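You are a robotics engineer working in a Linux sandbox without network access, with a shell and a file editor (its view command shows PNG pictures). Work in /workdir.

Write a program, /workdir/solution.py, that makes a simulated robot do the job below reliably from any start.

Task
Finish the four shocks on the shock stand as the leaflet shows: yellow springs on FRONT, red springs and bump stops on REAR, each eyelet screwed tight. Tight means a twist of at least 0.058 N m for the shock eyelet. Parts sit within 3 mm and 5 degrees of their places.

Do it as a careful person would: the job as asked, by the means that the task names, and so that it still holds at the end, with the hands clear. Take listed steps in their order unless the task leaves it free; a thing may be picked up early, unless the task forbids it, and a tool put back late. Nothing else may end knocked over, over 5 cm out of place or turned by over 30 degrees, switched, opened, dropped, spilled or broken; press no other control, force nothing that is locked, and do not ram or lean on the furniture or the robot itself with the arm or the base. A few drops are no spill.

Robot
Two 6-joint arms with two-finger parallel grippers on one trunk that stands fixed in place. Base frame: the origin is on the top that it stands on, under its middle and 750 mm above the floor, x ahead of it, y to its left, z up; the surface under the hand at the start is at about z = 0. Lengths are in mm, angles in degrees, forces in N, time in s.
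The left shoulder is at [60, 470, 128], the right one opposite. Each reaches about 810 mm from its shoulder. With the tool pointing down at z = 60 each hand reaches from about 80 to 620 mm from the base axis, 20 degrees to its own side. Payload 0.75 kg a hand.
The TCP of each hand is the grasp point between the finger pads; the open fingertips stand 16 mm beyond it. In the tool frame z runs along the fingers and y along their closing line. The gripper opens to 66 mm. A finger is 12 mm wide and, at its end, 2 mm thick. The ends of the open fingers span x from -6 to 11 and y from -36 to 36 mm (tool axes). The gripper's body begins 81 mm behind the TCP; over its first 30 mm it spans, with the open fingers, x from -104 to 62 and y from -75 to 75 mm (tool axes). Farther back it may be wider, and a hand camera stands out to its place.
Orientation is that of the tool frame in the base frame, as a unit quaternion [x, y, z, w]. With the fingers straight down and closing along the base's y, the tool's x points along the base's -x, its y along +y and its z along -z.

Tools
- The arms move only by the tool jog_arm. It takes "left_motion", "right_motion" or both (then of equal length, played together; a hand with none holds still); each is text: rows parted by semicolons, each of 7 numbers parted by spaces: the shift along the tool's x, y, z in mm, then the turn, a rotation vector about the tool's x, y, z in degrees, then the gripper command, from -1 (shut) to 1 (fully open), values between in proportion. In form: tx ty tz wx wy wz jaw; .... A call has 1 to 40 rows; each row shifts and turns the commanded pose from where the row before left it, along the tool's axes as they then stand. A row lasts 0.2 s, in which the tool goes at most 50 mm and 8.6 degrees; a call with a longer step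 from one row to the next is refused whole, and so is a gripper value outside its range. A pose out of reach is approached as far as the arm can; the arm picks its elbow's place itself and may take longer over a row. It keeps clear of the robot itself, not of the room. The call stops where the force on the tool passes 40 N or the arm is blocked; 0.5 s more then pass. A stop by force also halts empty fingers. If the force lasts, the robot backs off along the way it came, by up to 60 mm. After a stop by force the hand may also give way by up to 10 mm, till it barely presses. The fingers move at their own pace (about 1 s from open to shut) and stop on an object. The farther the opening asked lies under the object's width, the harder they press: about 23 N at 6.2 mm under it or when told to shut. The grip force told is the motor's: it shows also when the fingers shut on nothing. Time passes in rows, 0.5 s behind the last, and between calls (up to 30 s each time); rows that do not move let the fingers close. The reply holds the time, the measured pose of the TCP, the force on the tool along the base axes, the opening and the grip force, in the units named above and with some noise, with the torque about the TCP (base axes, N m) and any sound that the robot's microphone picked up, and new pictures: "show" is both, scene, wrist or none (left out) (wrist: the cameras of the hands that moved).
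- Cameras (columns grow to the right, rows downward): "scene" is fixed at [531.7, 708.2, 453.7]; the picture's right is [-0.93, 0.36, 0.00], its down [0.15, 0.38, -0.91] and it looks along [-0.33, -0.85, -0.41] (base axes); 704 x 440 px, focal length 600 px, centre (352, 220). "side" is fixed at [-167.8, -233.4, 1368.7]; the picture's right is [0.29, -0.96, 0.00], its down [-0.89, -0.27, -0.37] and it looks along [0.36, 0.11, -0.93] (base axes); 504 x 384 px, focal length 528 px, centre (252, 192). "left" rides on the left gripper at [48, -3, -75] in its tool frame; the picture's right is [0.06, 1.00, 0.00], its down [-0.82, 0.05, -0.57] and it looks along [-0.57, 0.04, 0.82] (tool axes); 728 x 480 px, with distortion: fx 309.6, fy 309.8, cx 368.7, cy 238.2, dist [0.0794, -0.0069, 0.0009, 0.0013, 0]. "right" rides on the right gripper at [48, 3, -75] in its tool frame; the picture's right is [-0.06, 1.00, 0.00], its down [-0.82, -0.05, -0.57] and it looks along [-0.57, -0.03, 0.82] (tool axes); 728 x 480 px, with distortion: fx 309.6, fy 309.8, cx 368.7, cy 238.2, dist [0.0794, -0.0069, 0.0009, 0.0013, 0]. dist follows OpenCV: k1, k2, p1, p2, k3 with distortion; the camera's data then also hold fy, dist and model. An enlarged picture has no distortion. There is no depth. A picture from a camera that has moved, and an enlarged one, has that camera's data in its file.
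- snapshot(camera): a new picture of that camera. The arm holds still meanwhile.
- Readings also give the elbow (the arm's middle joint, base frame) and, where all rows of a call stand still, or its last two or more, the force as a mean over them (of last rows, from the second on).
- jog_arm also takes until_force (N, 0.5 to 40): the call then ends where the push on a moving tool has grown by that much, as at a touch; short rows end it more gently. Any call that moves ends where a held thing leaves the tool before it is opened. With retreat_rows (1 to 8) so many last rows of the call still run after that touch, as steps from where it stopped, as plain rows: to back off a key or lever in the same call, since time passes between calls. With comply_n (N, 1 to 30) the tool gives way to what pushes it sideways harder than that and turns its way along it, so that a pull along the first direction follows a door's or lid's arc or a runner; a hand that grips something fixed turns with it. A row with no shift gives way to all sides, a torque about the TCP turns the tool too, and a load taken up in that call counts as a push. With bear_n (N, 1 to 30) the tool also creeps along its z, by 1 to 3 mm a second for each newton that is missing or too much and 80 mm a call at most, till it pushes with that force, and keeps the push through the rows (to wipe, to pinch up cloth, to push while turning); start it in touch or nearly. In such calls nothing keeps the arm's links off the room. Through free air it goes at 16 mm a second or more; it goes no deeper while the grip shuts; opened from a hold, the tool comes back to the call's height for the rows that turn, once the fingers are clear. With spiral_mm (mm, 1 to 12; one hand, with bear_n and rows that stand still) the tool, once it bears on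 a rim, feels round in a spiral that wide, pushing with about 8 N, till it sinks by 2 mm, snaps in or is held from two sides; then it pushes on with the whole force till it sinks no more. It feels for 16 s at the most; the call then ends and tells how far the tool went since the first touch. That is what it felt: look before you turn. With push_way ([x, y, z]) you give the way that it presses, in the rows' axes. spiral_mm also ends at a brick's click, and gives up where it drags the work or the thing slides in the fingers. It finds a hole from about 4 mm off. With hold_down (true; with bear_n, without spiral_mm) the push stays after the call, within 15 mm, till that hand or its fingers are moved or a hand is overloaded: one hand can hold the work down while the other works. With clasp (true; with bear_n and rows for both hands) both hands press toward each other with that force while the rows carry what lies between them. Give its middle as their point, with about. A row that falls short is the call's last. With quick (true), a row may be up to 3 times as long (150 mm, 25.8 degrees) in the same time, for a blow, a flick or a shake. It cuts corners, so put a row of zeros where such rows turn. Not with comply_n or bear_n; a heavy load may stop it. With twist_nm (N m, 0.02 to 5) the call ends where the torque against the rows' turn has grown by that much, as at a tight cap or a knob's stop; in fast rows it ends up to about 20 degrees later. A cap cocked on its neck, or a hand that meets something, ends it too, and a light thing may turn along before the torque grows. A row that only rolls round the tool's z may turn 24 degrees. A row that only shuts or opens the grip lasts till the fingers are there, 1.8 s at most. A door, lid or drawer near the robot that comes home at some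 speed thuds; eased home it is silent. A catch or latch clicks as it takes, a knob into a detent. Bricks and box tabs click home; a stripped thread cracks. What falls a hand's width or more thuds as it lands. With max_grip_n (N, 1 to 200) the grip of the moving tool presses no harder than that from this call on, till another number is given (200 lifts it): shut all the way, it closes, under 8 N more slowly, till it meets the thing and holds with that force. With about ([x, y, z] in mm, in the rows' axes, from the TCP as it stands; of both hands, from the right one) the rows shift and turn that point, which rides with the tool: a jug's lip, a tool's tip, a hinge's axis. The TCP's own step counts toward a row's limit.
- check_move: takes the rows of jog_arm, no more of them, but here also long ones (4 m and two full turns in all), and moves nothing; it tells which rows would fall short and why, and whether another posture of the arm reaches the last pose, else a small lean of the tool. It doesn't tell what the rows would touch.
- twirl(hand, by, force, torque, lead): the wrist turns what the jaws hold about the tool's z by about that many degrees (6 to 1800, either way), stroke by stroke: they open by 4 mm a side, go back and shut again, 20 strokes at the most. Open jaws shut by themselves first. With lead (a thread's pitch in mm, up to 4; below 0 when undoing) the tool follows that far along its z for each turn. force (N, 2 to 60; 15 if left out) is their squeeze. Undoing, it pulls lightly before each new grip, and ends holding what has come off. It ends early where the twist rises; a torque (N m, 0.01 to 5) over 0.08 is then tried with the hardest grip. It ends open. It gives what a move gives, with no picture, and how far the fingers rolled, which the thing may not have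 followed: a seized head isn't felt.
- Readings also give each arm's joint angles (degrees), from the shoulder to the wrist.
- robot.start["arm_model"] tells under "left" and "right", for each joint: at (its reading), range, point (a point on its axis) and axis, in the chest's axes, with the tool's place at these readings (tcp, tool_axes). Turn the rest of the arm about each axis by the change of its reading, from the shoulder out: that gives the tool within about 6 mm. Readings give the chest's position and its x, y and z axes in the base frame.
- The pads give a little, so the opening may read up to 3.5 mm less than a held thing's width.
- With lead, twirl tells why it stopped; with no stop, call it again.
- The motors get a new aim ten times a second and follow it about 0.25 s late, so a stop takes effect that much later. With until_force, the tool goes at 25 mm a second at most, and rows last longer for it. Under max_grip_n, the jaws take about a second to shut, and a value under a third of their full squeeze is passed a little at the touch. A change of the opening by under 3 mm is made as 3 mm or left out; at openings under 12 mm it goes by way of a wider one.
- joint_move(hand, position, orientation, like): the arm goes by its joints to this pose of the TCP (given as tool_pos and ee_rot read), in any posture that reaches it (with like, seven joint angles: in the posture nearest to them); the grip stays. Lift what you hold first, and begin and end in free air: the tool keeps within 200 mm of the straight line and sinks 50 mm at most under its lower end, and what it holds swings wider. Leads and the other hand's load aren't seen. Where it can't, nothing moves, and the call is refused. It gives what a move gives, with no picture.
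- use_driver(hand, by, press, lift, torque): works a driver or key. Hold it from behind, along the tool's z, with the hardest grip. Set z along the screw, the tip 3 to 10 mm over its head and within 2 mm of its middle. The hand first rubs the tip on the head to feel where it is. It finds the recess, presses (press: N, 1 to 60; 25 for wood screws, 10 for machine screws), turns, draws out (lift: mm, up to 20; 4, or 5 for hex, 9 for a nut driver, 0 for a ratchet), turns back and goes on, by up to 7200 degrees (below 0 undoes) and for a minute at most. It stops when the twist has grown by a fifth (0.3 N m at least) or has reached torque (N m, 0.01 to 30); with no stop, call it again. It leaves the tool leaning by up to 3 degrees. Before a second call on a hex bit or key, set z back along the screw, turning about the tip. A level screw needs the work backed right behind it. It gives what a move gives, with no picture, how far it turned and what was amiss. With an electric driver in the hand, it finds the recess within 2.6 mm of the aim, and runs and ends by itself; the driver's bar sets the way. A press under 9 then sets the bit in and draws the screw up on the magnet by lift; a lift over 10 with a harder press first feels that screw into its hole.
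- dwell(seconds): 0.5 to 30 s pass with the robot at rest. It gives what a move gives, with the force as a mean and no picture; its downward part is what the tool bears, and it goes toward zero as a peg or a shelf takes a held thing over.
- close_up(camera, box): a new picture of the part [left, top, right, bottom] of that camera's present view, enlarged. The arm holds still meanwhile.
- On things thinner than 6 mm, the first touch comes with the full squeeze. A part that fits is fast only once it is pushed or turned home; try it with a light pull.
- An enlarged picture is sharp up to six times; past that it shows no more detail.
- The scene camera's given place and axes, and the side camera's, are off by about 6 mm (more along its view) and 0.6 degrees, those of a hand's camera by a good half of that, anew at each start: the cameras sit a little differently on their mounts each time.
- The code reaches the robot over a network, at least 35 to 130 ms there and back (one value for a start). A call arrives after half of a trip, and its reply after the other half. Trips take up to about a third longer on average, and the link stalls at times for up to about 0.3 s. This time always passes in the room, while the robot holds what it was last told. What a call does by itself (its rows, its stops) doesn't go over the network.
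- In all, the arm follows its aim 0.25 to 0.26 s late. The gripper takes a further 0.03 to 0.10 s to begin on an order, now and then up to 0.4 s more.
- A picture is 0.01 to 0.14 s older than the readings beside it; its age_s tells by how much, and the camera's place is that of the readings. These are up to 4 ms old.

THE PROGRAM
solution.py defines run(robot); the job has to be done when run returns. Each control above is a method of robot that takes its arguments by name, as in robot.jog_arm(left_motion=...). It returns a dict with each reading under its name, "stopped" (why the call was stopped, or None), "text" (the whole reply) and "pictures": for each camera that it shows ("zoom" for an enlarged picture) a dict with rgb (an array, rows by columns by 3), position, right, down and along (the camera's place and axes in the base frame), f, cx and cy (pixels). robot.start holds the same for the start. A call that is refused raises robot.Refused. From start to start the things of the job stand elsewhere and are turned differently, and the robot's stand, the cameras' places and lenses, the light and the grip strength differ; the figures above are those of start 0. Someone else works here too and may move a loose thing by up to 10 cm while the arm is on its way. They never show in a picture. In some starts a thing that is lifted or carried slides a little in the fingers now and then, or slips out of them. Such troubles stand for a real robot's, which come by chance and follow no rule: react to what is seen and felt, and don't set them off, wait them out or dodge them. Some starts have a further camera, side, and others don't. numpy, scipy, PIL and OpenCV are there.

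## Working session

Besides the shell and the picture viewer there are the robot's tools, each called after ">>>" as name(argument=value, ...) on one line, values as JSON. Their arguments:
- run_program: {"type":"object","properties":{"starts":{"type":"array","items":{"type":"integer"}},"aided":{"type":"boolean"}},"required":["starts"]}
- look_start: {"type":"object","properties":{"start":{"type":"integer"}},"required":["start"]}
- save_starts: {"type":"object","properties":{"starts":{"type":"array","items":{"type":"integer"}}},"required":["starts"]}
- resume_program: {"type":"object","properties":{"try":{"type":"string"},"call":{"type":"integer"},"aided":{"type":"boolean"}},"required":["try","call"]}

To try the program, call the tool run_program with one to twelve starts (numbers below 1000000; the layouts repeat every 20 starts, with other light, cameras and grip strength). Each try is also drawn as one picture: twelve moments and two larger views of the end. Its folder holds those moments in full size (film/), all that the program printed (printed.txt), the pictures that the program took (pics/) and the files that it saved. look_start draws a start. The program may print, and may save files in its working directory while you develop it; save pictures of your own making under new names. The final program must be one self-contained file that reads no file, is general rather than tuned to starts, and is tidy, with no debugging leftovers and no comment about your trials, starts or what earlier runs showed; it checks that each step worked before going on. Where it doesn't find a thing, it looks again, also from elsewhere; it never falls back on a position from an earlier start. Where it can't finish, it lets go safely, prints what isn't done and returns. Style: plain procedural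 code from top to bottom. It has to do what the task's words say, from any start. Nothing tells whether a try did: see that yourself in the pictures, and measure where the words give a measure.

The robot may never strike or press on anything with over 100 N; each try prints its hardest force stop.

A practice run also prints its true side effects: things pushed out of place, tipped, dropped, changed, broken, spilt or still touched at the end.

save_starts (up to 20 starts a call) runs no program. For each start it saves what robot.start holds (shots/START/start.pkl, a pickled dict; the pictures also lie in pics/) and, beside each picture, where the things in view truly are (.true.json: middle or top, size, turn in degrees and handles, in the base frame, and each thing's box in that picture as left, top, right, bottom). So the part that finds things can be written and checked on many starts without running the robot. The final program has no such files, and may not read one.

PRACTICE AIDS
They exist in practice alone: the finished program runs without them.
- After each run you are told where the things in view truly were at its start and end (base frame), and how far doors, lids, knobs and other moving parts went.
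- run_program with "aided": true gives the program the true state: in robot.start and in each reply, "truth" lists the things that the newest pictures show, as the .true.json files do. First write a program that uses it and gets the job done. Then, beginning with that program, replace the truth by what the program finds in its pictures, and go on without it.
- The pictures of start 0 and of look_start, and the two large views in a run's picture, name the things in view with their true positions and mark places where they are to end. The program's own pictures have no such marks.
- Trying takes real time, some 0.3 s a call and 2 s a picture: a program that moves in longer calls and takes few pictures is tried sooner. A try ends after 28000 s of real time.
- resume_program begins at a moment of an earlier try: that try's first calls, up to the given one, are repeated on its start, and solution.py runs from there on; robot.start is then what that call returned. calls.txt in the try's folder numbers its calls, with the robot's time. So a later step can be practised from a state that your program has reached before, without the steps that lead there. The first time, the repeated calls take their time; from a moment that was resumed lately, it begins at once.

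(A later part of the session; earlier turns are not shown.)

>>> run_program(starts=[1012,1013,1014,1015,1016,1017,1018,1019,1020,1021,1022,1023])

```text
start 1012: the program ran to its end; ended at 2081 s after 1047 calls; force stops 0; side effects: none; picture: runs/053_start1012/film.png
truly, at the start (base frame, mm): preload collar middle [180.0, 80.0, 5.0], turned 39.0 degrees; short spring middle [430.0, 143.0, 47.0], turned -90.0 degrees; spring cup middle [199.0, 186.0, 10.0], turned 24.0 degrees; preload collar middle [171.0, -346.0, 5.0], turned 45.0 degrees; short spring middle [430.0, -235.0, 47.0], turned -90.0 degrees; spring cup middle [415.0, -409.0, 6.0], turned -74.0 degrees; preload collar middle [190.0, 243.0, 5.0], turned 8.0 degrees; long spring middle [415.0, 101.0, 54.0], turned 52.0 degrees; spring cup middle [479.0, 71.0, 22.0], turned 24.0 degrees; bump stop middle [430.0, 201.0, 22.0], turned -90.0 degrees; preload collar middle [486.0, -350.0, 21.0], turned 28.0 degrees; long spring middle [430.0, -293.0, 54.0], turned -90.0 degrees; spring cup middle [347.0, -243.0, 22.0], turned 157.0 degrees; shock eyelet middle [270.0, 201.0, 30.0], turned -90.0 degrees; shock eyelet middle [257.0, -368.0, 21.0], turned 106.0 degrees; shock eyelet middle [350.0, 201.0, 30.0], turned -90.0 degrees
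truly, at the end (base frame, mm): preload collar middle [351.0, -47.0, 50.0], turned -166.0 degrees; short spring middle [351.0, 9.0, 86.0], turned -31.0 degrees; spring cup middle [350.0, 9.0, 120.0], turned 122.0 degrees; preload collar middle [351.0, -159.0, 50.0], turned -16.0 degrees; short spring middle [351.0, -47.0, 86.0], turned -76.0 degrees; spring cup middle [351.0, -159.0, 134.0], turned 74.0 degrees; preload collar middle [351.0, 9.0, 50.0], turned 160.0 degrees; long spring middle [351.0, -102.0, 93.0], turned 80.0 degrees; spring cup middle [351.0, -47.0, 120.0], turned -53.0 degrees; bump stop middle [351.0, -103.0, 108.0], turned -36.0 degrees; preload collar middle [351.0, -103.0, 50.0], turned 134.0 degrees; long spring middle [351.0, -158.0, 93.0], turned -76.0 degrees; spring cup middle [351.0, -103.0, 134.0], turned -85.0 degrees; bump stop middle [351.0, -159.0, 108.0], turned 140.0 degrees; shock eyelet middle [351.0, -47.0, 140.0], turned -89.0 degrees; shock eyelet middle [351.0, -159.0, 154.0], turned -89.0 degrees
Mishap: the collar is no longer where it was.
The eyelet of the outer REAR shock is tight at 0.19 N m, its ring 1 degrees off the stand's line.
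The eyelet of the inner REAR shock is tight at 0.19 N m, its ring 2 degrees off the stand's line.
The eyelet of the inner FRONT shock is tight at 0.17 N m, its ring 0 degrees off the stand's line.
The eyelet of the outer FRONT shock is tight at 0.18 N m, its ring 1 degrees off the stand's line.
All four shocks are finished.

start 1013: the program ran to its end; ended at 1948 s after 1038 calls; force stops 0; side effects: none; picture: runs/053_start1013/film.png
truly, at the start (base frame, mm): preload collar middle [442.0, 113.0, 21.0], turned 71.0 degrees; short spring middle [430.0, 243.0, 47.0], turned -90.0 degrees; spring cup middle [201.0, 150.0, 13.0], turned 96.0 degrees; preload collar middle [201.0, -185.0, 13.0], turned 25.0 degrees; short spring middle [430.0, -135.0, 47.0], turned -90.0 degrees; spring cup middle [477.0, -237.0, 22.0], turned 64.0 degrees; preload collar middle [195.0, 40.0, 5.0], turned -107.0 degrees; long spring middle [430.0, 185.0, 54.0], turned -90.0 degrees; spring cup middle [419.0, -65.0, 22.0], turned -15.0 degrees; bump stop middle [430.0, 301.0, 22.0], turned -90.0 degrees; preload collar middle [323.0, -349.0, 5.0], turned -159.0 degrees; long spring middle [430.0, -193.0, 54.0], turned -90.0 degrees; spring cup middle [256.0, -322.0, 6.0], turned 90.0 degrees; bump stop middle [430.0, -251.0, 22.0], turned -90.0 degrees; shock eyelet middle [270.0, 301.0, 30.0], turned -90.0 degrees; shock eyelet middle [277.0, -270.0, 21.0], turned 54.0 degrees
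truly, at the end (base frame, mm): preload collar middle [351.0, 109.0, 50.0], turned 55.0 degrees; short spring middle [350.0, 109.0, 86.0], turned -76.0 degrees; spring cup middle [350.0, 109.0, 120.0], turned -179.0 degrees; preload collar middle [351.0, -3.0, 50.0], turned -148.0 degrees; short spring middle [351.0, 53.0, 86.0], turned -18.0 degrees; spring cup middle [350.0, -3.0, 134.0], turned 93.0 degrees; preload collar middle [351.0, 53.0, 50.0], turned 13.0 degrees; long spring middle [350.0, -3.0, 93.0], turned -121.0 degrees; spring cup middle [351.0, 53.0, 120.0], turned -64.0 degrees; bump stop middle [351.0, -3.0, 108.0], turned -82.0 degrees; preload collar middle [351.0, -59.0, 50.0], turned 19.0 degrees; long spring middle [351.0, -59.0, 93.0], turned -61.0 degrees; spring cup middle [350.0, -59.0, 134.0], turned -124.0 degrees; bump stop middle [351.0, -59.0, 108.0], turned -53.0 degrees; shock eyelet middle [351.0, 53.0, 140.0], turned -91.0 degrees; shock eyelet middle [351.0, -59.0, 154.0], turned -91.0 degrees
The eyelet of the outer REAR shock is tight at 0.19 N m, its ring 1 degrees off the stand's line.
The eyelet of the inner REAR shock is tight at 0.15 N m, its ring 1 degrees off the stand's line.
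The eyelet of the inner FRONT shock is tight at 0.15 N m, its ring 4 degrees off the stand's line.
The eyelet of the outer FRONT shock is tight at 0.18 N m, its ring 2 degrees off the stand's line.
All four shocks are finished.

start 1014: the program ran to its end; ended at 5333 s after 2390 calls; force stops 0; side effects: none; picture: runs/053_start1014/film.png
truly, at the start (base frame, mm): preload collar middle [252.0, 75.0, 21.0], turned -64.0 degrees; short spring middle [430.0, 243.0, 47.0], turned -90.0 degrees; spring cup middle [371.0, 352.0, 6.0], turned -82.0 degrees; preload collar middle [176.0, -277.0, 5.0], turned -38.0 degrees; short spring middle [430.0, -135.0, 47.0], turned -90.0 degrees; spring cup middle [505.0, -293.0, 6.0], turned -36.0 degrees; preload collar middle [255.0, 7.0, 21.0], turned -132.0 degrees; long spring middle [430.0, 185.0, 54.0], turned -90.0 degrees; spring cup middle [322.0, 364.0, 6.0], turned 17.0 degrees; bump stop middle [430.0, 301.0, 22.0], turned -90.0 degrees; preload collar middle [176.0, -216.0, 5.0], turned 156.0 degrees; long spring middle [412.0, -208.0, 54.0], turned -15.0 degrees; spring cup middle [453.0, -339.0, 6.0], turned 176.0 degrees; shock eyelet middle [270.0, 301.0, 30.0], turned -90.0 degrees; shock eyelet middle [255.0, -245.0, 21.0], turned 56.0 degrees; shock eyelet middle [350.0, 301.0, 30.0], turned -90.0 degrees
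truly, at the end (base frame, mm): preload collar middle [349.0, 107.0, 52.0], turned -22.0 degrees; short spring middle [349.0, 107.0, 87.0], turned -63.0 degrees; spring cup middle [347.0, 53.0, 123.0], turned -43.0 degrees; preload collar middle [342.0, -61.0, 57.0], turned -118.0 degrees; short spring middle [347.0, 52.0, 89.0], turned -155.0 degrees; spring cup middle [345.0, -3.0, 139.0], turned 96.0 degrees; preload collar middle [347.0, 51.0, 53.0], turned -73.0 degrees; long spring middle [345.0, -4.0, 98.0], turned -108.0 degrees; spring cup middle [350.0, 109.0, 121.0], turned 11.0 degrees; bump stop middle [345.0, -3.0, 113.0], turned -84.0 degrees; preload collar middle [345.0, -5.0, 55.0], turned 35.0 degrees; long spring middle [342.0, -59.0, 100.0], turned -3.0 degrees; spring cup middle [343.0, -58.0, 140.0], turned -37.0 degrees; bump stop middle [343.0, -59.0, 115.0], turned -149.0 degrees; shock eyelet middle [270.0, 301.0, 30.0], turned -90.0 degrees; shock eyelet middle [351.0, -8.0, 159.0], turned -10.0 degrees
The eyelet of the outer REAR shock is tight at 0.15 N m, its ring 0 degrees off the stand's line.
Mishap: the stand was not where it had been.
Mishap: the stand was not where it had been.
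Mishap: the eyelet is not on the shock.
Mishap: the shock stand is not to be seen.
Mishap: the shock stand is not to be seen.
Mishap: the shock stand is not to be seen.
Mishap: the shock stand is not to be seen.
Mishap: further looking round is of no use.
Mishap: further looking round is of no use.
Mishap: further looking round is of no use.
Mishap: further looking round is of no use.
Mishap: further looking round is of no use.
Mishap: further looking round is of no use.
Not done: eyelet on the inner REAR shock; eyelet on the inner FRONT shock; eyelet on the outer FRONT shock; tightening the eyelet of the inner REAR shock; tightening the eyelet of the inner FRONT shock; tightening the eyelet of the outer FRONT shock.

start 1015: the program ran to its end; ended at 1803 s after 948 calls; force stops 0; side effects: none; picture: runs/053_start1015/film.png
truly, at the start (base frame, mm): preload collar middle [238.0, 204.0, 21.0], turned 12.0 degrees; short spring middle [430.0, 243.0, 47.0], turned -90.0 degrees; spring cup middle [199.0, 113.0, 12.0], turned 112.0 degrees; preload collar middle [385.0, -324.0, 5.0], turned -121.0 degrees; short spring middle [430.0, -135.0, 47.0], turned -90.0 degrees; spring cup middle [226.0, -213.0, 22.0], turned -48.0 degrees; preload collar middle [174.0, 200.0, 5.0], turned 159.0 degrees; long spring middle [430.0, 185.0, 54.0], turned -90.0 degrees; spring cup middle [261.0, 276.0, 22.0], turned -140.0 degrees; bump stop middle [430.0, 301.0, 22.0], turned -90.0 degrees; preload collar middle [332.0, -321.0, 5.0], turned 84.0 degrees; long spring middle [430.0, -193.0, 54.0], turned -90.0 degrees; spring cup middle [474.0, -319.0, 6.0], turned 141.0 degrees; bump stop middle [421.0, -256.0, 22.0], turned -47.0 degrees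; shock eyelet middle [267.0, 319.0, 21.0], turned 72.0 degrees; shock eyelet middle [270.0, -251.0, 30.0], turned -90.0 degrees
truly, at the end (base frame, mm): preload collar middle [351.0, 109.0, 50.0], turned 13.0 degrees; short spring middle [351.0, 109.0, 86.0], turned -46.0 degrees; spring cup middle [351.0, 53.0, 120.0], turned -179.0 degrees; preload collar middle [351.0, -60.0, 50.0], turned 27.0 degrees; short spring middle [351.0, 52.0, 86.0], turned -92.0 degrees; spring cup middle [351.0, -4.0, 134.0], turned -140.0 degrees; preload collar middle [351.0, 53.0, 50.0], turned 85.0 degrees; long spring middle [351.0, -4.0, 93.0], turned -137.0 degrees; spring cup middle [351.0, 109.0, 120.0], turned -82.0 degrees; bump stop middle [351.0, -3.0, 108.0], turned -80.0 degrees; preload collar middle [351.0, -3.0, 50.0], turned 171.0 degrees; long spring middle [351.0, -60.0, 93.0], turned -77.0 degrees; spring cup middle [351.0, -59.0, 134.0], turned -88.0 degrees; bump stop middle [351.0, -59.0, 108.0], turned -9.0 degrees; shock eyelet middle [351.0, 109.0, 140.0], turned -90.0 degrees; shock eyelet middle [351.0, -59.0, 154.0], turned 90.0 degrees
The eyelet of the outer REAR shock is tight at 0.23 N m, its ring 2 degrees off the stand's line.
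The eyelet of the inner REAR shock is tight at 0.16 N m, its ring 1 degrees off the stand's line.
The eyelet of the inner FRONT shock is tight at 0.16 N m, its ring 2 degrees off the stand's line.
The eyelet of the outer FRONT shock is tight at 0.18 N m, its ring 0 degrees off the stand's line.
All four shocks are finished.

start 1016: the program ran to its end; ended at 1878 s after 943 calls; force stops 0; side effects: none; picture: runs/053_start1016/film.png
truly, at the start (base frame, mm): preload collar middle [217.0, 20.0, 21.0], turned -133.0 degrees; short spring middle [429.0, 266.0, 47.0], turned -19.0 degrees; spring cup middle [236.0, 364.0, 6.0], turned -47.0 degrees; preload collar middle [237.0, -189.0, 21.0], turned -170.0 degrees; short spring middle [411.0, -151.0, 47.0], turned 119.0 degrees; spring cup middle [169.0, -269.0, 6.0], turned -92.0 degrees; preload collar middle [234.0, 173.0, 21.0], turned -108.0 degrees; long spring middle [430.0, 185.0, 54.0], turned -90.0 degrees; spring cup middle [274.0, -21.0, 22.0], turned -75.0 degrees; bump stop middle [430.0, 301.0, 22.0], turned -90.0 degrees; preload collar middle [280.0, -296.0, 12.0], turned 36.0 degrees; long spring middle [430.0, -193.0, 54.0], turned -90.0 degrees; spring cup middle [385.0, -337.0, 6.0], turned 143.0 degrees; bump stop middle [430.0, -251.0, 22.0], turned -90.0 degrees; shock eyelet middle [270.0, 301.0, 30.0], turned -90.0 degrees; shock eyelet middle [270.0, -251.0, 30.0], turned -90.0 degrees
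truly, at the end (base frame, mm): preload collar middle [351.0, 53.0, 50.0], turned -148.0 degrees; short spring middle [351.0, 109.0, 86.0], turned 56.0 degrees; spring cup middle [351.0, 109.0, 120.0], turned 159.0 degrees; preload collar middle [351.0, -3.0, 50.0], turned -168.0 degrees; short spring middle [351.0, 52.0, 86.0], turned -123.0 degrees; spring cup middle [351.0, -3.0, 134.0], turned 53.0 degrees; preload collar middle [351.0, 109.0, 50.0], turned -92.0 degrees; long spring middle [351.0, -3.0, 93.0], turned -121.0 degrees; spring cup middle [351.0, 53.0, 120.0], turned 56.0 degrees; bump stop middle [351.0, -3.0, 108.0], turned -57.0 degrees; preload collar middle [351.0, -59.0, 50.0], turned -121.0 degrees; long spring middle [351.0, -59.0, 93.0], turned -77.0 degrees; spring cup middle [351.0, -59.0, 134.0], turned -69.0 degrees; bump stop middle [351.0, -59.0, 108.0], turned -99.0 degrees; shock eyelet middle [351.0, 109.0, 140.0], turned -90.0 degrees; shock eyelet middle [351.0, -59.0, 154.0], turned 90.0 degrees
The eyelet of the outer REAR shock is tight at 0.20 N m, its ring 0 degrees off the stand's line.
The eyelet of the inner REAR shock is tight at 0.20 N m, its ring 1 degrees off the stand's line.
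The eyelet of the inner FRONT shock is tight at 0.16 N m, its ring 1 degrees off the stand's line.
The eyelet of the outer FRONT shock is tight at 0.18 N m, its ring 0 degrees off the stand's line.
All four shocks are finished.

start 1017: the program ran to its end; ended at 1788 s after 920 calls; force stops 0; side effects: none; picture: runs/053_start1017/film.png
truly, at the start (base frame, mm): preload collar middle [287.0, 27.0, 21.0], turned -161.0 degrees; short spring middle [430.0, 243.0, 47.0], turned -90.0 degrees; spring cup middle [413.0, 27.0, 22.0], turned 48.0 degrees; preload collar middle [190.0, -143.0, 5.0], turned -34.0 degrees; short spring middle [430.0, -135.0, 47.0], turned -90.0 degrees; spring cup middle [175.0, -240.0, 6.0], turned -73.0 degrees; preload collar middle [215.0, 364.0, 5.0], turned -31.0 degrees; long spring middle [430.0, 185.0, 54.0], turned -90.0 degrees; spring cup middle [278.0, 119.0, 22.0], turned -59.0 degrees; bump stop middle [430.0, 301.0, 22.0], turned -90.0 degrees; preload collar middle [476.0, -300.0, 5.0], turned 102.0 degrees; long spring middle [430.0, -193.0, 54.0], turned -90.0 degrees; spring cup middle [234.0, -333.0, 6.0], turned -139.0 degrees; bump stop middle [428.0, -265.0, 22.0], turned -7.0 degrees; shock eyelet middle [270.0, 301.0, 30.0], turned -90.0 degrees; shock eyelet middle [270.0, -251.0, 30.0], turned -90.0 degrees
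truly, at the end (base frame, mm): preload collar middle [350.0, 53.0, 50.0], turned -59.0 degrees; short spring middle [350.0, 109.0, 86.0], turned -106.0 degrees; spring cup middle [350.0, 52.0, 120.0], turned 121.0 degrees; preload collar middle [350.0, -4.0, 50.0], turned 174.0 degrees; short spring middle [350.0, 52.0, 86.0], turned -16.0 degrees; spring cup middle [350.0, -4.0, 134.0], turned 166.0 degrees; preload collar middle [351.0, 109.0, 50.0], turned -167.0 degrees; long spring middle [351.0, -4.0, 93.0], turned -121.0 degrees; spring cup middle [351.0, 109.0, 120.0], turned -61.0 degrees; preload collar middle [350.0, -59.0, 50.0], turned 59.0 degrees; long spring middle [350.0, -60.0, 93.0], turned -61.0 degrees; spring cup middle [350.0, -59.0, 134.0], turned 11.0 degrees; bump stop middle [351.0, -60.0, 108.0], turned -29.0 degrees; shock eyelet middle [350.0, 53.0, 140.0], turned -91.0 degrees; shock eyelet middle [350.0, -59.0, 154.0], turned 90.0 degrees; shock eyelet middle [351.0, 109.0, 140.0], turned -91.0 degrees
The eyelet of the outer REAR shock is tight at 0.16 N m, its ring 3 degrees off the stand's line.
Mishap: the fingers did not get down round the eyelet.
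The eyelet of the inner REAR shock is tight at 0.17 N m, its ring 0 degrees off the stand's line.
The eyelet of the inner FRONT shock is tight at 0.16 N m, its ring 2 degrees off the stand's line.
The eyelet of the outer FRONT shock is tight at 0.15 N m, its ring 1 degrees off the stand's line.
All four shocks are finished.

start 1018: the program ran to its end; ended at 2031 s after 1031 calls; force stops 0; side effects: none; picture: runs/053_start1018/film.png
truly, at the start (base frame, mm): preload collar middle [259.0, -66.0, 21.0], turned 51.0 degrees; short spring middle [443.0, 262.0, 47.0], turned 103.0 degrees; spring cup middle [189.0, 17.0, 6.0], turned 106.0 degrees; preload collar middle [203.0, -233.0, 14.0], turned 163.0 degrees; short spring middle [430.0, -135.0, 47.0], turned -90.0 degrees; spring cup middle [178.0, -124.0, 6.0], turned 12.0 degrees; preload collar middle [396.0, 268.0, 21.0], turned -5.0 degrees; long spring middle [430.0, 185.0, 54.0], turned -90.0 degrees; spring cup middle [466.0, 95.0, 22.0], turned -97.0 degrees; bump stop middle [430.0, 301.0, 22.0], turned -90.0 degrees; preload collar middle [343.0, -325.0, 5.0], turned 143.0 degrees; long spring middle [430.0, -193.0, 54.0], turned -90.0 degrees; spring cup middle [302.0, -184.0, 22.0], turned -79.0 degrees; bump stop middle [446.0, -268.0, 22.0], turned -134.0 degrees; shock eyelet middle [286.0, 315.0, 21.0], turned 32.0 degrees; shock eyelet middle [270.0, -251.0, 30.0], turned -90.0 degrees
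truly, at the end (base frame, mm): preload collar middle [350.0, 54.0, 50.0], turned 126.0 degrees; short spring middle [350.0, 109.0, 86.0], turned 71.0 degrees; spring cup middle [350.0, 54.0, 120.0], turned 15.0 degrees; preload collar middle [350.0, -2.0, 50.0], turned 125.0 degrees; short spring middle [350.0, 53.0, 86.0], turned -138.0 degrees; spring cup middle [350.0, -3.0, 134.0], turned -97.0 degrees; preload collar middle [350.0, 110.0, 50.0], turned -49.0 degrees; long spring middle [350.0, -3.0, 93.0], turned -122.0 degrees; spring cup middle [350.0, 109.0, 120.0], turned -114.0 degrees; bump stop middle [350.0, -2.0, 108.0], turned -81.0 degrees; preload collar middle [350.0, -58.0, 50.0], turned -69.0 degrees; long spring middle [350.0, -59.0, 93.0], turned -76.0 degrees; spring cup middle [350.0, -58.0, 134.0], turned -49.0 degrees; bump stop middle [350.0, -58.0, 108.0], turned -54.0 degrees; shock eyelet middle [350.0, 110.0, 140.0], turned 88.0 degrees; shock eyelet middle [350.0, -2.0, 154.0], turned 91.0 degrees
The eyelet of the outer REAR shock is tight at 0.16 N m, its ring 0 degrees off the stand's line.
The eyelet of the inner REAR shock is tight at 0.18 N m, its ring 0 degrees off the stand's line.
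The eyelet of the inner FRONT shock is tight at 0.16 N m, its ring 2 degrees off the stand's line.
The eyelet of the outer FRONT shock is tight at 0.15 N m, its ring 1 degrees off the stand's line.
All four shocks are finished.

start 1019: the program ran to its end; ended at 2022 s after 1038 calls; force stops 0; side effects: none; picture: runs/053_start1019/film.png
truly, at the start (base frame, mm): preload collar middle [366.0, 95.0, 21.0], turned -41.0 degrees; short spring middle [430.0, 143.0, 47.0], turned -90.0 degrees; spring cup middle [447.0, -168.0, 22.0], turned 16.0 degrees; preload collar middle [529.0, -334.0, 5.0], turned -120.0 degrees; short spring middle [430.0, -235.0, 47.0], turned -90.0 degrees; spring cup middle [332.0, -429.0, 6.0], turned -13.0 degrees; preload collar middle [476.0, 10.0, 21.0], turned -118.0 degrees; long spring middle [430.0, 85.0, 54.0], turned -90.0 degrees; spring cup middle [334.0, 265.0, 6.0], turned 118.0 degrees; bump stop middle [430.0, 201.0, 22.0], turned -90.0 degrees; preload collar middle [267.0, -418.0, 5.0], turned -83.0 degrees; long spring middle [430.0, -293.0, 54.0], turned -90.0 degrees; spring cup middle [478.0, -331.0, 22.0], turned -164.0 degrees; bump stop middle [412.0, -346.0, 22.0], turned 122.0 degrees; shock eyelet middle [265.0, 221.0, 21.0], turned 173.0 degrees; shock eyelet middle [270.0, -351.0, 30.0], turned -90.0 degrees
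truly, at the end (base frame, mm): preload collar middle [351.0, 9.0, 50.0], turned -56.0 degrees; short spring middle [351.0, 9.0, 86.0], turned -107.0 degrees; spring cup middle [350.0, -47.0, 120.0], turned 44.0 degrees; preload collar middle [351.0, -103.0, 50.0], turned 29.0 degrees; short spring middle [350.0, -46.0, 86.0], turned -91.0 degrees; spring cup middle [350.0, -159.0, 134.0], turned 118.0 degrees; preload collar middle [351.0, -47.0, 50.0], turned 137.0 degrees; long spring middle [350.0, -102.0, 93.0], turned -61.0 degrees; spring cup middle [351.0, 9.0, 120.0], turned -30.0 degrees; bump stop middle [350.0, -103.0, 108.0], turned -39.0 degrees; preload collar middle [350.0, -159.0, 50.0], turned 64.0 degrees; long spring middle [351.0, -158.0, 93.0], turned -77.0 degrees; spring cup middle [350.0, -103.0, 134.0], turned -104.0 degrees; bump stop middle [350.0, -159.0, 108.0], turned -177.0 degrees; shock eyelet middle [350.0, 9.0, 140.0], turned -90.0 degrees; shock eyelet middle [350.0, -159.0, 154.0], turned 88.0 degrees
Mishap: the fingers did not get down round the collar.
The eyelet of the outer REAR shock is tight at 0.23 N m, its ring 1 degrees off the stand's line.
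The eyelet of the inner REAR shock is tight at 0.15 N m, its ring 2 degrees off the stand's line.
The eyelet of the inner FRONT shock is tight at 0.21 N m, its ring 0 degrees off the stand's line.
The eyelet of the outer FRONT shock is tight at 0.18 N m, its ring 0 degrees off the stand's line.
All four shocks are finished.

start 1020: the program ran to its end; ended at 1778 s after 959 calls; force stops 0; side effects: none; picture: runs/053_start1020/film.png
truly, at the start (base frame, mm): preload collar middle [323.0, 152.0, 21.0], turned -65.0 degrees; short spring middle [430.0, 143.0, 47.0], turned -90.0 degrees; spring cup middle [465.0, 4.0, 22.0], turned -97.0 degrees; preload collar middle [512.0, -398.0, 5.0], turned 167.0 degrees; short spring middle [437.0, -215.0, 47.0], turned -131.0 degrees; spring cup middle [379.0, -405.0, 6.0], turned 147.0 degrees; preload collar middle [384.0, 96.0, 21.0], turned -44.0 degrees; long spring middle [430.0, 85.0, 54.0], turned -90.0 degrees; spring cup middle [213.0, 78.0, 22.0], turned -136.0 degrees; bump stop middle [448.0, 203.0, 22.0], turned -176.0 degrees; preload collar middle [176.0, -328.0, 5.0], turned -117.0 degrees; long spring middle [430.0, -293.0, 54.0], turned -90.0 degrees; spring cup middle [343.0, -254.0, 22.0], turned 84.0 degrees; bump stop middle [430.0, -351.0, 22.0], turned -90.0 degrees; shock eyelet middle [270.0, 201.0, 30.0], turned -90.0 degrees; shock eyelet middle [270.0, -351.0, 30.0], turned -90.0 degrees
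truly, at the end (base frame, mm): preload collar middle [351.0, 10.0, 50.0], turned -18.0 degrees; short spring middle [350.0, 9.0, 86.0], turned -91.0 degrees; spring cup middle [350.0, -47.0, 120.0], turned -70.0 degrees; preload collar middle [351.0, -158.0, 50.0], turned -91.0 degrees; short spring middle [350.0, -47.0, 86.0], turned -141.0 degrees; spring cup middle [351.0, -158.0, 134.0], turned -81.0 degrees; preload collar middle [351.0, -47.0, 50.0], turned -29.0 degrees; long spring middle [351.0, -102.0, 93.0], turned -62.0 degrees; spring cup middle [350.0, 10.0, 120.0], turned -77.0 degrees; bump stop middle [351.0, -102.0, 108.0], turned 104.0 degrees; preload collar middle [351.0, -103.0, 50.0], turned -44.0 degrees; long spring middle [351.0, -158.0, 93.0], turned -77.0 degrees; spring cup middle [351.0, -102.0, 134.0], turned 80.0 degrees; bump stop middle [351.0, -158.0, 108.0], turned -69.0 degrees; shock eyelet middle [351.0, -46.0, 140.0], turned -92.0 degrees; shock eyelet middle [351.0, -158.0, 154.0], turned 90.0 degrees
The eyelet of the outer REAR shock is tight at 0.19 N m, its ring 2 degrees off the stand's line.
The eyelet of the inner REAR shock is tight at 0.15 N m, its ring 2 degrees off the stand's line.
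The eyelet of the inner FRONT shock is tight at 0.15 N m, its ring 1 degrees off the stand's line.
The eyelet of the outer FRONT shock is tight at 0.16 N m, its ring 0 degrees off the stand's line.
All four shocks are finished.

start 1021: the program ran to its end; ended at 1764 s after 941 calls; force stops 0; side effects: none; picture: runs/053_start1021/film.png
truly, at the start (base frame, mm): preload collar middle [231.0, 224.0, 21.0], turned 145.0 degrees; short spring middle [430.0, 243.0, 47.0], turned -90.0 degrees; spring cup middle [237.0, -43.0, 22.0], turned -75.0 degrees; preload collar middle [286.0, -170.0, 21.0], turned 25.0 degrees; short spring middle [430.0, -135.0, 47.0], turned -90.0 degrees; spring cup middle [177.0, -112.0, 6.0], turned 143.0 degrees; preload collar middle [221.0, 45.0, 21.0], turned 100.0 degrees; long spring middle [408.0, 190.0, 54.0], turned -179.0 degrees; spring cup middle [253.0, 120.0, 22.0], turned 106.0 degrees; bump stop middle [430.0, 301.0, 22.0], turned -90.0 degrees; preload collar middle [207.0, -300.0, 5.0], turned -68.0 degrees; long spring middle [415.0, -176.0, 54.0], turned 122.0 degrees; spring cup middle [322.0, -282.0, 22.0], turned 21.0 degrees; bump stop middle [430.0, -251.0, 22.0], turned -90.0 degrees; shock eyelet middle [291.0, 307.0, 21.0], turned 30.0 degrees; shock eyelet middle [270.0, -251.0, 30.0], turned -90.0 degrees
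truly, at the end (base frame, mm): preload collar middle [350.0, 109.0, 50.0], turned 159.0 degrees; short spring middle [351.0, 108.0, 86.0], turned -106.0 degrees; spring cup middle [350.0, 53.0, 120.0], turned -108.0 degrees; preload collar middle [350.0, -3.0, 50.0], turned 23.0 degrees; short spring middle [350.0, 53.0, 86.0], turned 58.0 degrees; spring cup middle [350.0, -3.0, 134.0], turned 21.0 degrees; preload collar middle [350.0, 53.0, 50.0], turned 100.0 degrees; long spring middle [350.0, -3.0, 93.0], turned 135.0 degrees; spring cup middle [350.0, 109.0, 120.0], turned -152.0 degrees; bump stop middle [350.0, -3.0, 108.0], turned -77.0 degrees; preload collar middle [350.0, -59.0, 50.0], turned 79.0 degrees; long spring middle [350.0, -59.0, 93.0], turned 136.0 degrees; spring cup middle [350.0, -59.0, 134.0], turned 18.0 degrees; bump stop middle [350.0, -59.0, 108.0], turned -70.0 degrees; shock eyelet middle [350.0, 109.0, 140.0], turned 89.0 degrees; shock eyelet middle [350.0, -59.0, 154.0], turned 88.0 degrees
The eyelet of the outer REAR shock is tight at 0.17 N m, its ring 1 degrees off the stand's line.
The eyelet of the inner REAR shock is tight at 0.22 N m, its ring 3 degrees off the stand's line.
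The eyelet of the inner FRONT shock is tight at 0.15 N m, its ring 4 degrees off the stand's line.
The eyelet of the outer FRONT shock is tight at 0.19 N m, its ring 0 degrees off the stand's line.
All four shocks are finished.

start 1022: the program ran to its end; ended at 1894 s after 993 calls; force stops 0; side effects: none; picture: runs/053_start1022/film.png
truly, at the start (base frame, mm): preload collar middle [212.0, 250.0, 5.0], turned -68.0 degrees; short spring middle [430.0, 143.0, 47.0], turned -90.0 degrees; spring cup middle [282.0, -174.0, 22.0], turned -98.0 degrees; preload collar middle [434.0, -425.0, 5.0], turned 14.0 degrees; short spring middle [417.0, -253.0, 47.0], turned 87.0 degrees; spring cup middle [323.0, -290.0, 22.0], turned 38.0 degrees; preload collar middle [171.0, 147.0, 5.0], turned 130.0 degrees; long spring middle [430.0, 85.0, 54.0], turned -90.0 degrees; spring cup middle [480.0, 36.0, 22.0], turned 87.0 degrees; bump stop middle [430.0, 201.0, 22.0], turned -90.0 degrees; preload collar middle [242.0, -266.0, 21.0], turned -172.0 degrees; long spring middle [430.0, -293.0, 54.0], turned -90.0 degrees; spring cup middle [501.0, -353.0, 10.0], turned 19.0 degrees; bump stop middle [430.0, -351.0, 22.0], turned -90.0 degrees; shock eyelet middle [270.0, 201.0, 30.0], turned -90.0 degrees; shock eyelet middle [270.0, -351.0, 30.0], turned -90.0 degrees
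truly, at the end (base frame, mm): preload collar middle [351.0, 9.0, 50.0], turned 141.0 degrees; short spring middle [350.0, 10.0, 86.0], turned -107.0 degrees; spring cup middle [351.0, -47.0, 120.0], turned 156.0 degrees; preload collar middle [351.0, -159.0, 50.0], turned 149.0 degrees; short spring middle [351.0, -47.0, 86.0], turned 57.0 degrees; spring cup middle [351.0, -103.0, 134.0], turned -4.0 degrees; preload collar middle [351.0, -47.0, 50.0], turned -80.0 degrees; long spring middle [351.0, -103.0, 93.0], turned -61.0 degrees; spring cup middle [351.0, 9.0, 120.0], turned 99.0 degrees; bump stop middle [351.0, -103.0, 108.0], turned -53.0 degrees; preload collar middle [351.0, -103.0, 50.0], turned -160.0 degrees; long spring middle [351.0, -159.0, 93.0], turned -77.0 degrees; spring cup middle [351.0, -159.0, 134.0], turned 79.0 degrees; bump stop middle [351.0, -159.0, 108.0], turned -68.0 degrees; shock eyelet middle [351.0, -47.0, 140.0], turned -90.0 degrees; shock eyelet middle [351.0, -159.0, 154.0], turned 88.0 degrees
The eyelet of the outer REAR shock is tight at 0.18 N m, its ring 1 degrees off the stand's line.
The eyelet of the inner REAR shock is tight at 0.18 N m, its ring 4 degrees off the stand's line.
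The eyelet of the inner FRONT shock is tight at 0.16 N m, its ring 0 degrees off the stand's line.
The eyelet of the outer FRONT shock is tight at 0.17 N m, its ring 0 degrees off the stand's line.
All four shocks are finished.

start 1023: the program ran to its end; ended at 1791 s after 940 calls; force stops 0; side effects: none; picture: runs/053_start1023/film.png
truly, at the start (base frame, mm): preload collar middle [301.0, 266.0, 21.0], turned 169.0 degrees; short spring middle [430.0, 243.0, 47.0], turned -90.0 degrees; spring cup middle [197.0, 260.0, 6.0], turned 13.0 degrees; preload collar middle [250.0, -188.0, 21.0], turned 78.0 degrees; short spring middle [430.0, -135.0, 47.0], turned -90.0 degrees; spring cup middle [391.0, -320.0, 6.0], turned -54.0 degrees; preload collar middle [260.0, 51.0, 21.0], turned -153.0 degrees; long spring middle [430.0, 185.0, 54.0], turned -90.0 degrees; spring cup middle [251.0, 255.0, 22.0], turned 140.0 degrees; bump stop middle [414.0, 282.0, 22.0], turned -108.0 degrees; preload collar middle [343.0, -311.0, 5.0], turned 25.0 degrees; long spring middle [430.0, -193.0, 54.0], turned -90.0 degrees; spring cup middle [223.0, -298.0, 6.0], turned -152.0 degrees; bump stop middle [430.0, -251.0, 22.0], turned -90.0 degrees; shock eyelet middle [270.0, 301.0, 30.0], turned -90.0 degrees; shock eyelet middle [270.0, -251.0, 30.0], turned -90.0 degrees
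truly, at the end (base frame, mm): preload collar middle [350.0, 108.0, 50.0], turned 153.0 degrees; short spring middle [350.0, 108.0, 86.0], turned -106.0 degrees; spring cup middle [350.0, 108.0, 120.0], turned -33.0 degrees; preload collar middle [351.0, -3.0, 50.0], turned 75.0 degrees; short spring middle [351.0, 53.0, 86.0], turned -91.0 degrees; spring cup middle [350.0, -60.0, 134.0], turned 80.0 degrees; preload collar middle [350.0, 52.0, 50.0], turned -78.0 degrees; long spring middle [350.0, -4.0, 93.0], turned -136.0 degrees; spring cup middle [351.0, 53.0, 120.0], turned -175.0 degrees; bump stop middle [351.0, -3.0, 108.0], turned -79.0 degrees; preload collar middle [350.0, -59.0, 50.0], turned 173.0 degrees; long spring middle [350.0, -59.0, 93.0], turned -76.0 degrees; spring cup middle [350.0, -3.0, 134.0], turned -4.0 degrees; bump stop middle [351.0, -60.0, 108.0], turned -52.0 degrees; shock eyelet middle [351.0, 109.0, 140.0], turned -91.0 degrees; shock eyelet middle [351.0, -59.0, 154.0], turned 88.0 degrees
The eyelet of the outer REAR shock is tight at 0.17 N m, its ring 2 degrees off the stand's line.
The eyelet of the inner REAR shock is tight at 0.16 N m, its ring 3 degrees off the stand's line.
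The eyelet of the inner FRONT shock is tight at 0.12 N m, its ring 3 degrees off the stand's line.
The eyelet of the outer FRONT shock is tight at 0.17 N m, its ring 2 degrees off the stand's line.
All four shocks are finished.
```

View /workdir/runs/053_start1014/film.png

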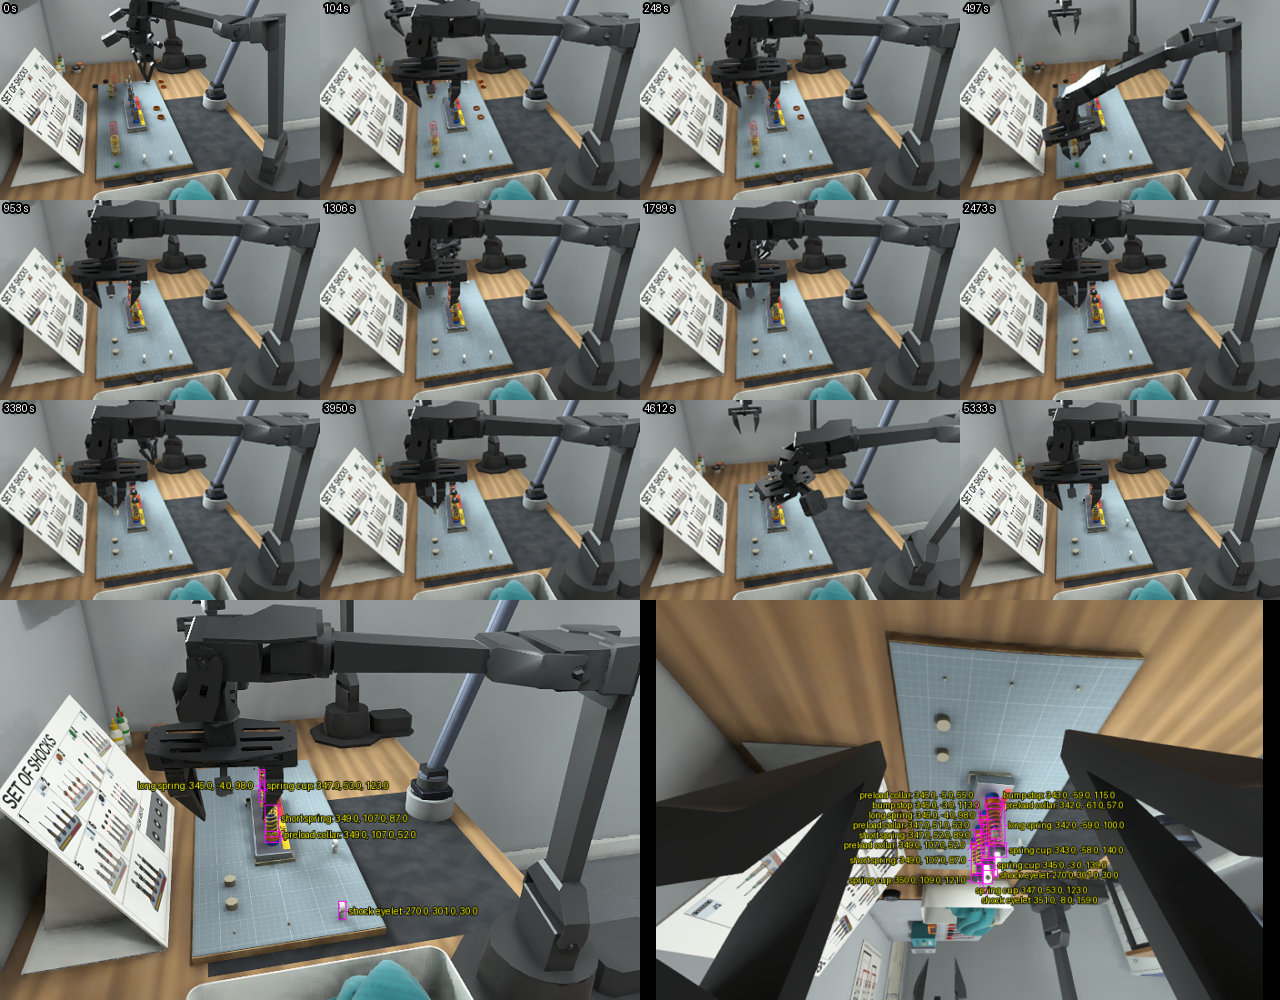

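```bash
cd /workdir/runs/053_start1014 && ls | head -60 && grep -n "checkpoint\|TROUBLE\|!!" log.txt | tail -50
```

```text
bumpstop-28.pkl
bumpstop-84.pkl
calls.txt
collar-28.pkl
collar-84.pkl
collar28.pkl
collar84.pkl
cup-28.pkl
cup-84.pkl
cup28.pkl
cup84.pkl
eyelet-28.pkl
eyelet-84.pkl
film
film.png
kept
log.txt
longspring-28.pkl
longspring-84.pkl
pics
printed.txt
screw-28.pkl
screw-84.pkl
shortspring28.pkl
shortspring84.pkl
solution.py
views1.pkl
views4.pkl
views5.pkl
3:  50  265 == checkpoint collar-84
21:  83  358 == checkpoint collar-28
40: 116  442 == checkpoint collar28
64: 157  526 == checkpoint collar84
83: 190  604 == checkpoint bumpstop-84
101: 225  673 == checkpoint bumpstop-28
119: 260  750 == checkpoint shortspring28
138: 296  818 == checkpoint shortspring84
159: 334  887 == checkpoint longspring-84
181: 373  973 == checkpoint longspring-28
204: 413 1062 == checkpoint cup-84
219: 445 1143 == checkpoint cup-28
233: 473 1226 == checkpoint cup28
249: 506 1325 == checkpoint cup84
289: 586 1576 == checkpoint eyelet-84
302: 619 1644 == checkpoint screw-84
332: 683 1764 == checkpoint eyelet-28
358: 743 1936 == checkpoint screw-28
361: 792 2036 TROUBLE the stand was not where it had been
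362: 792 2036 == checkpoint screw-28
365: 843 2136 TROUBLE the stand was not where it had been
366: 843 2136 == checkpoint screw-28
368: 859 2168 TROUBLE the eyelet is not on the shock
441:1597 3568 TROUBLE the shock stand is not to be seen
456:1682 3725 TROUBLE the shock stand is not to be seen
474:1817 3978 TROUBLE the shock stand is not to be seen
491:1905 4149 TROUBLE the shock stand is not to be seen
526:2213 4774 TROUBLE further looking round is of no use
540:2243 4814 TROUBLE further looking round is of no use
554:2273 4856 TROUBLE further looking round is of no use
571:2310 4908 TROUBLE further looking round is of no use
584:2347 4962 TROUBLE further looking round is of no use
598:2377 5002 TROUBLE further looking round is of no use
```

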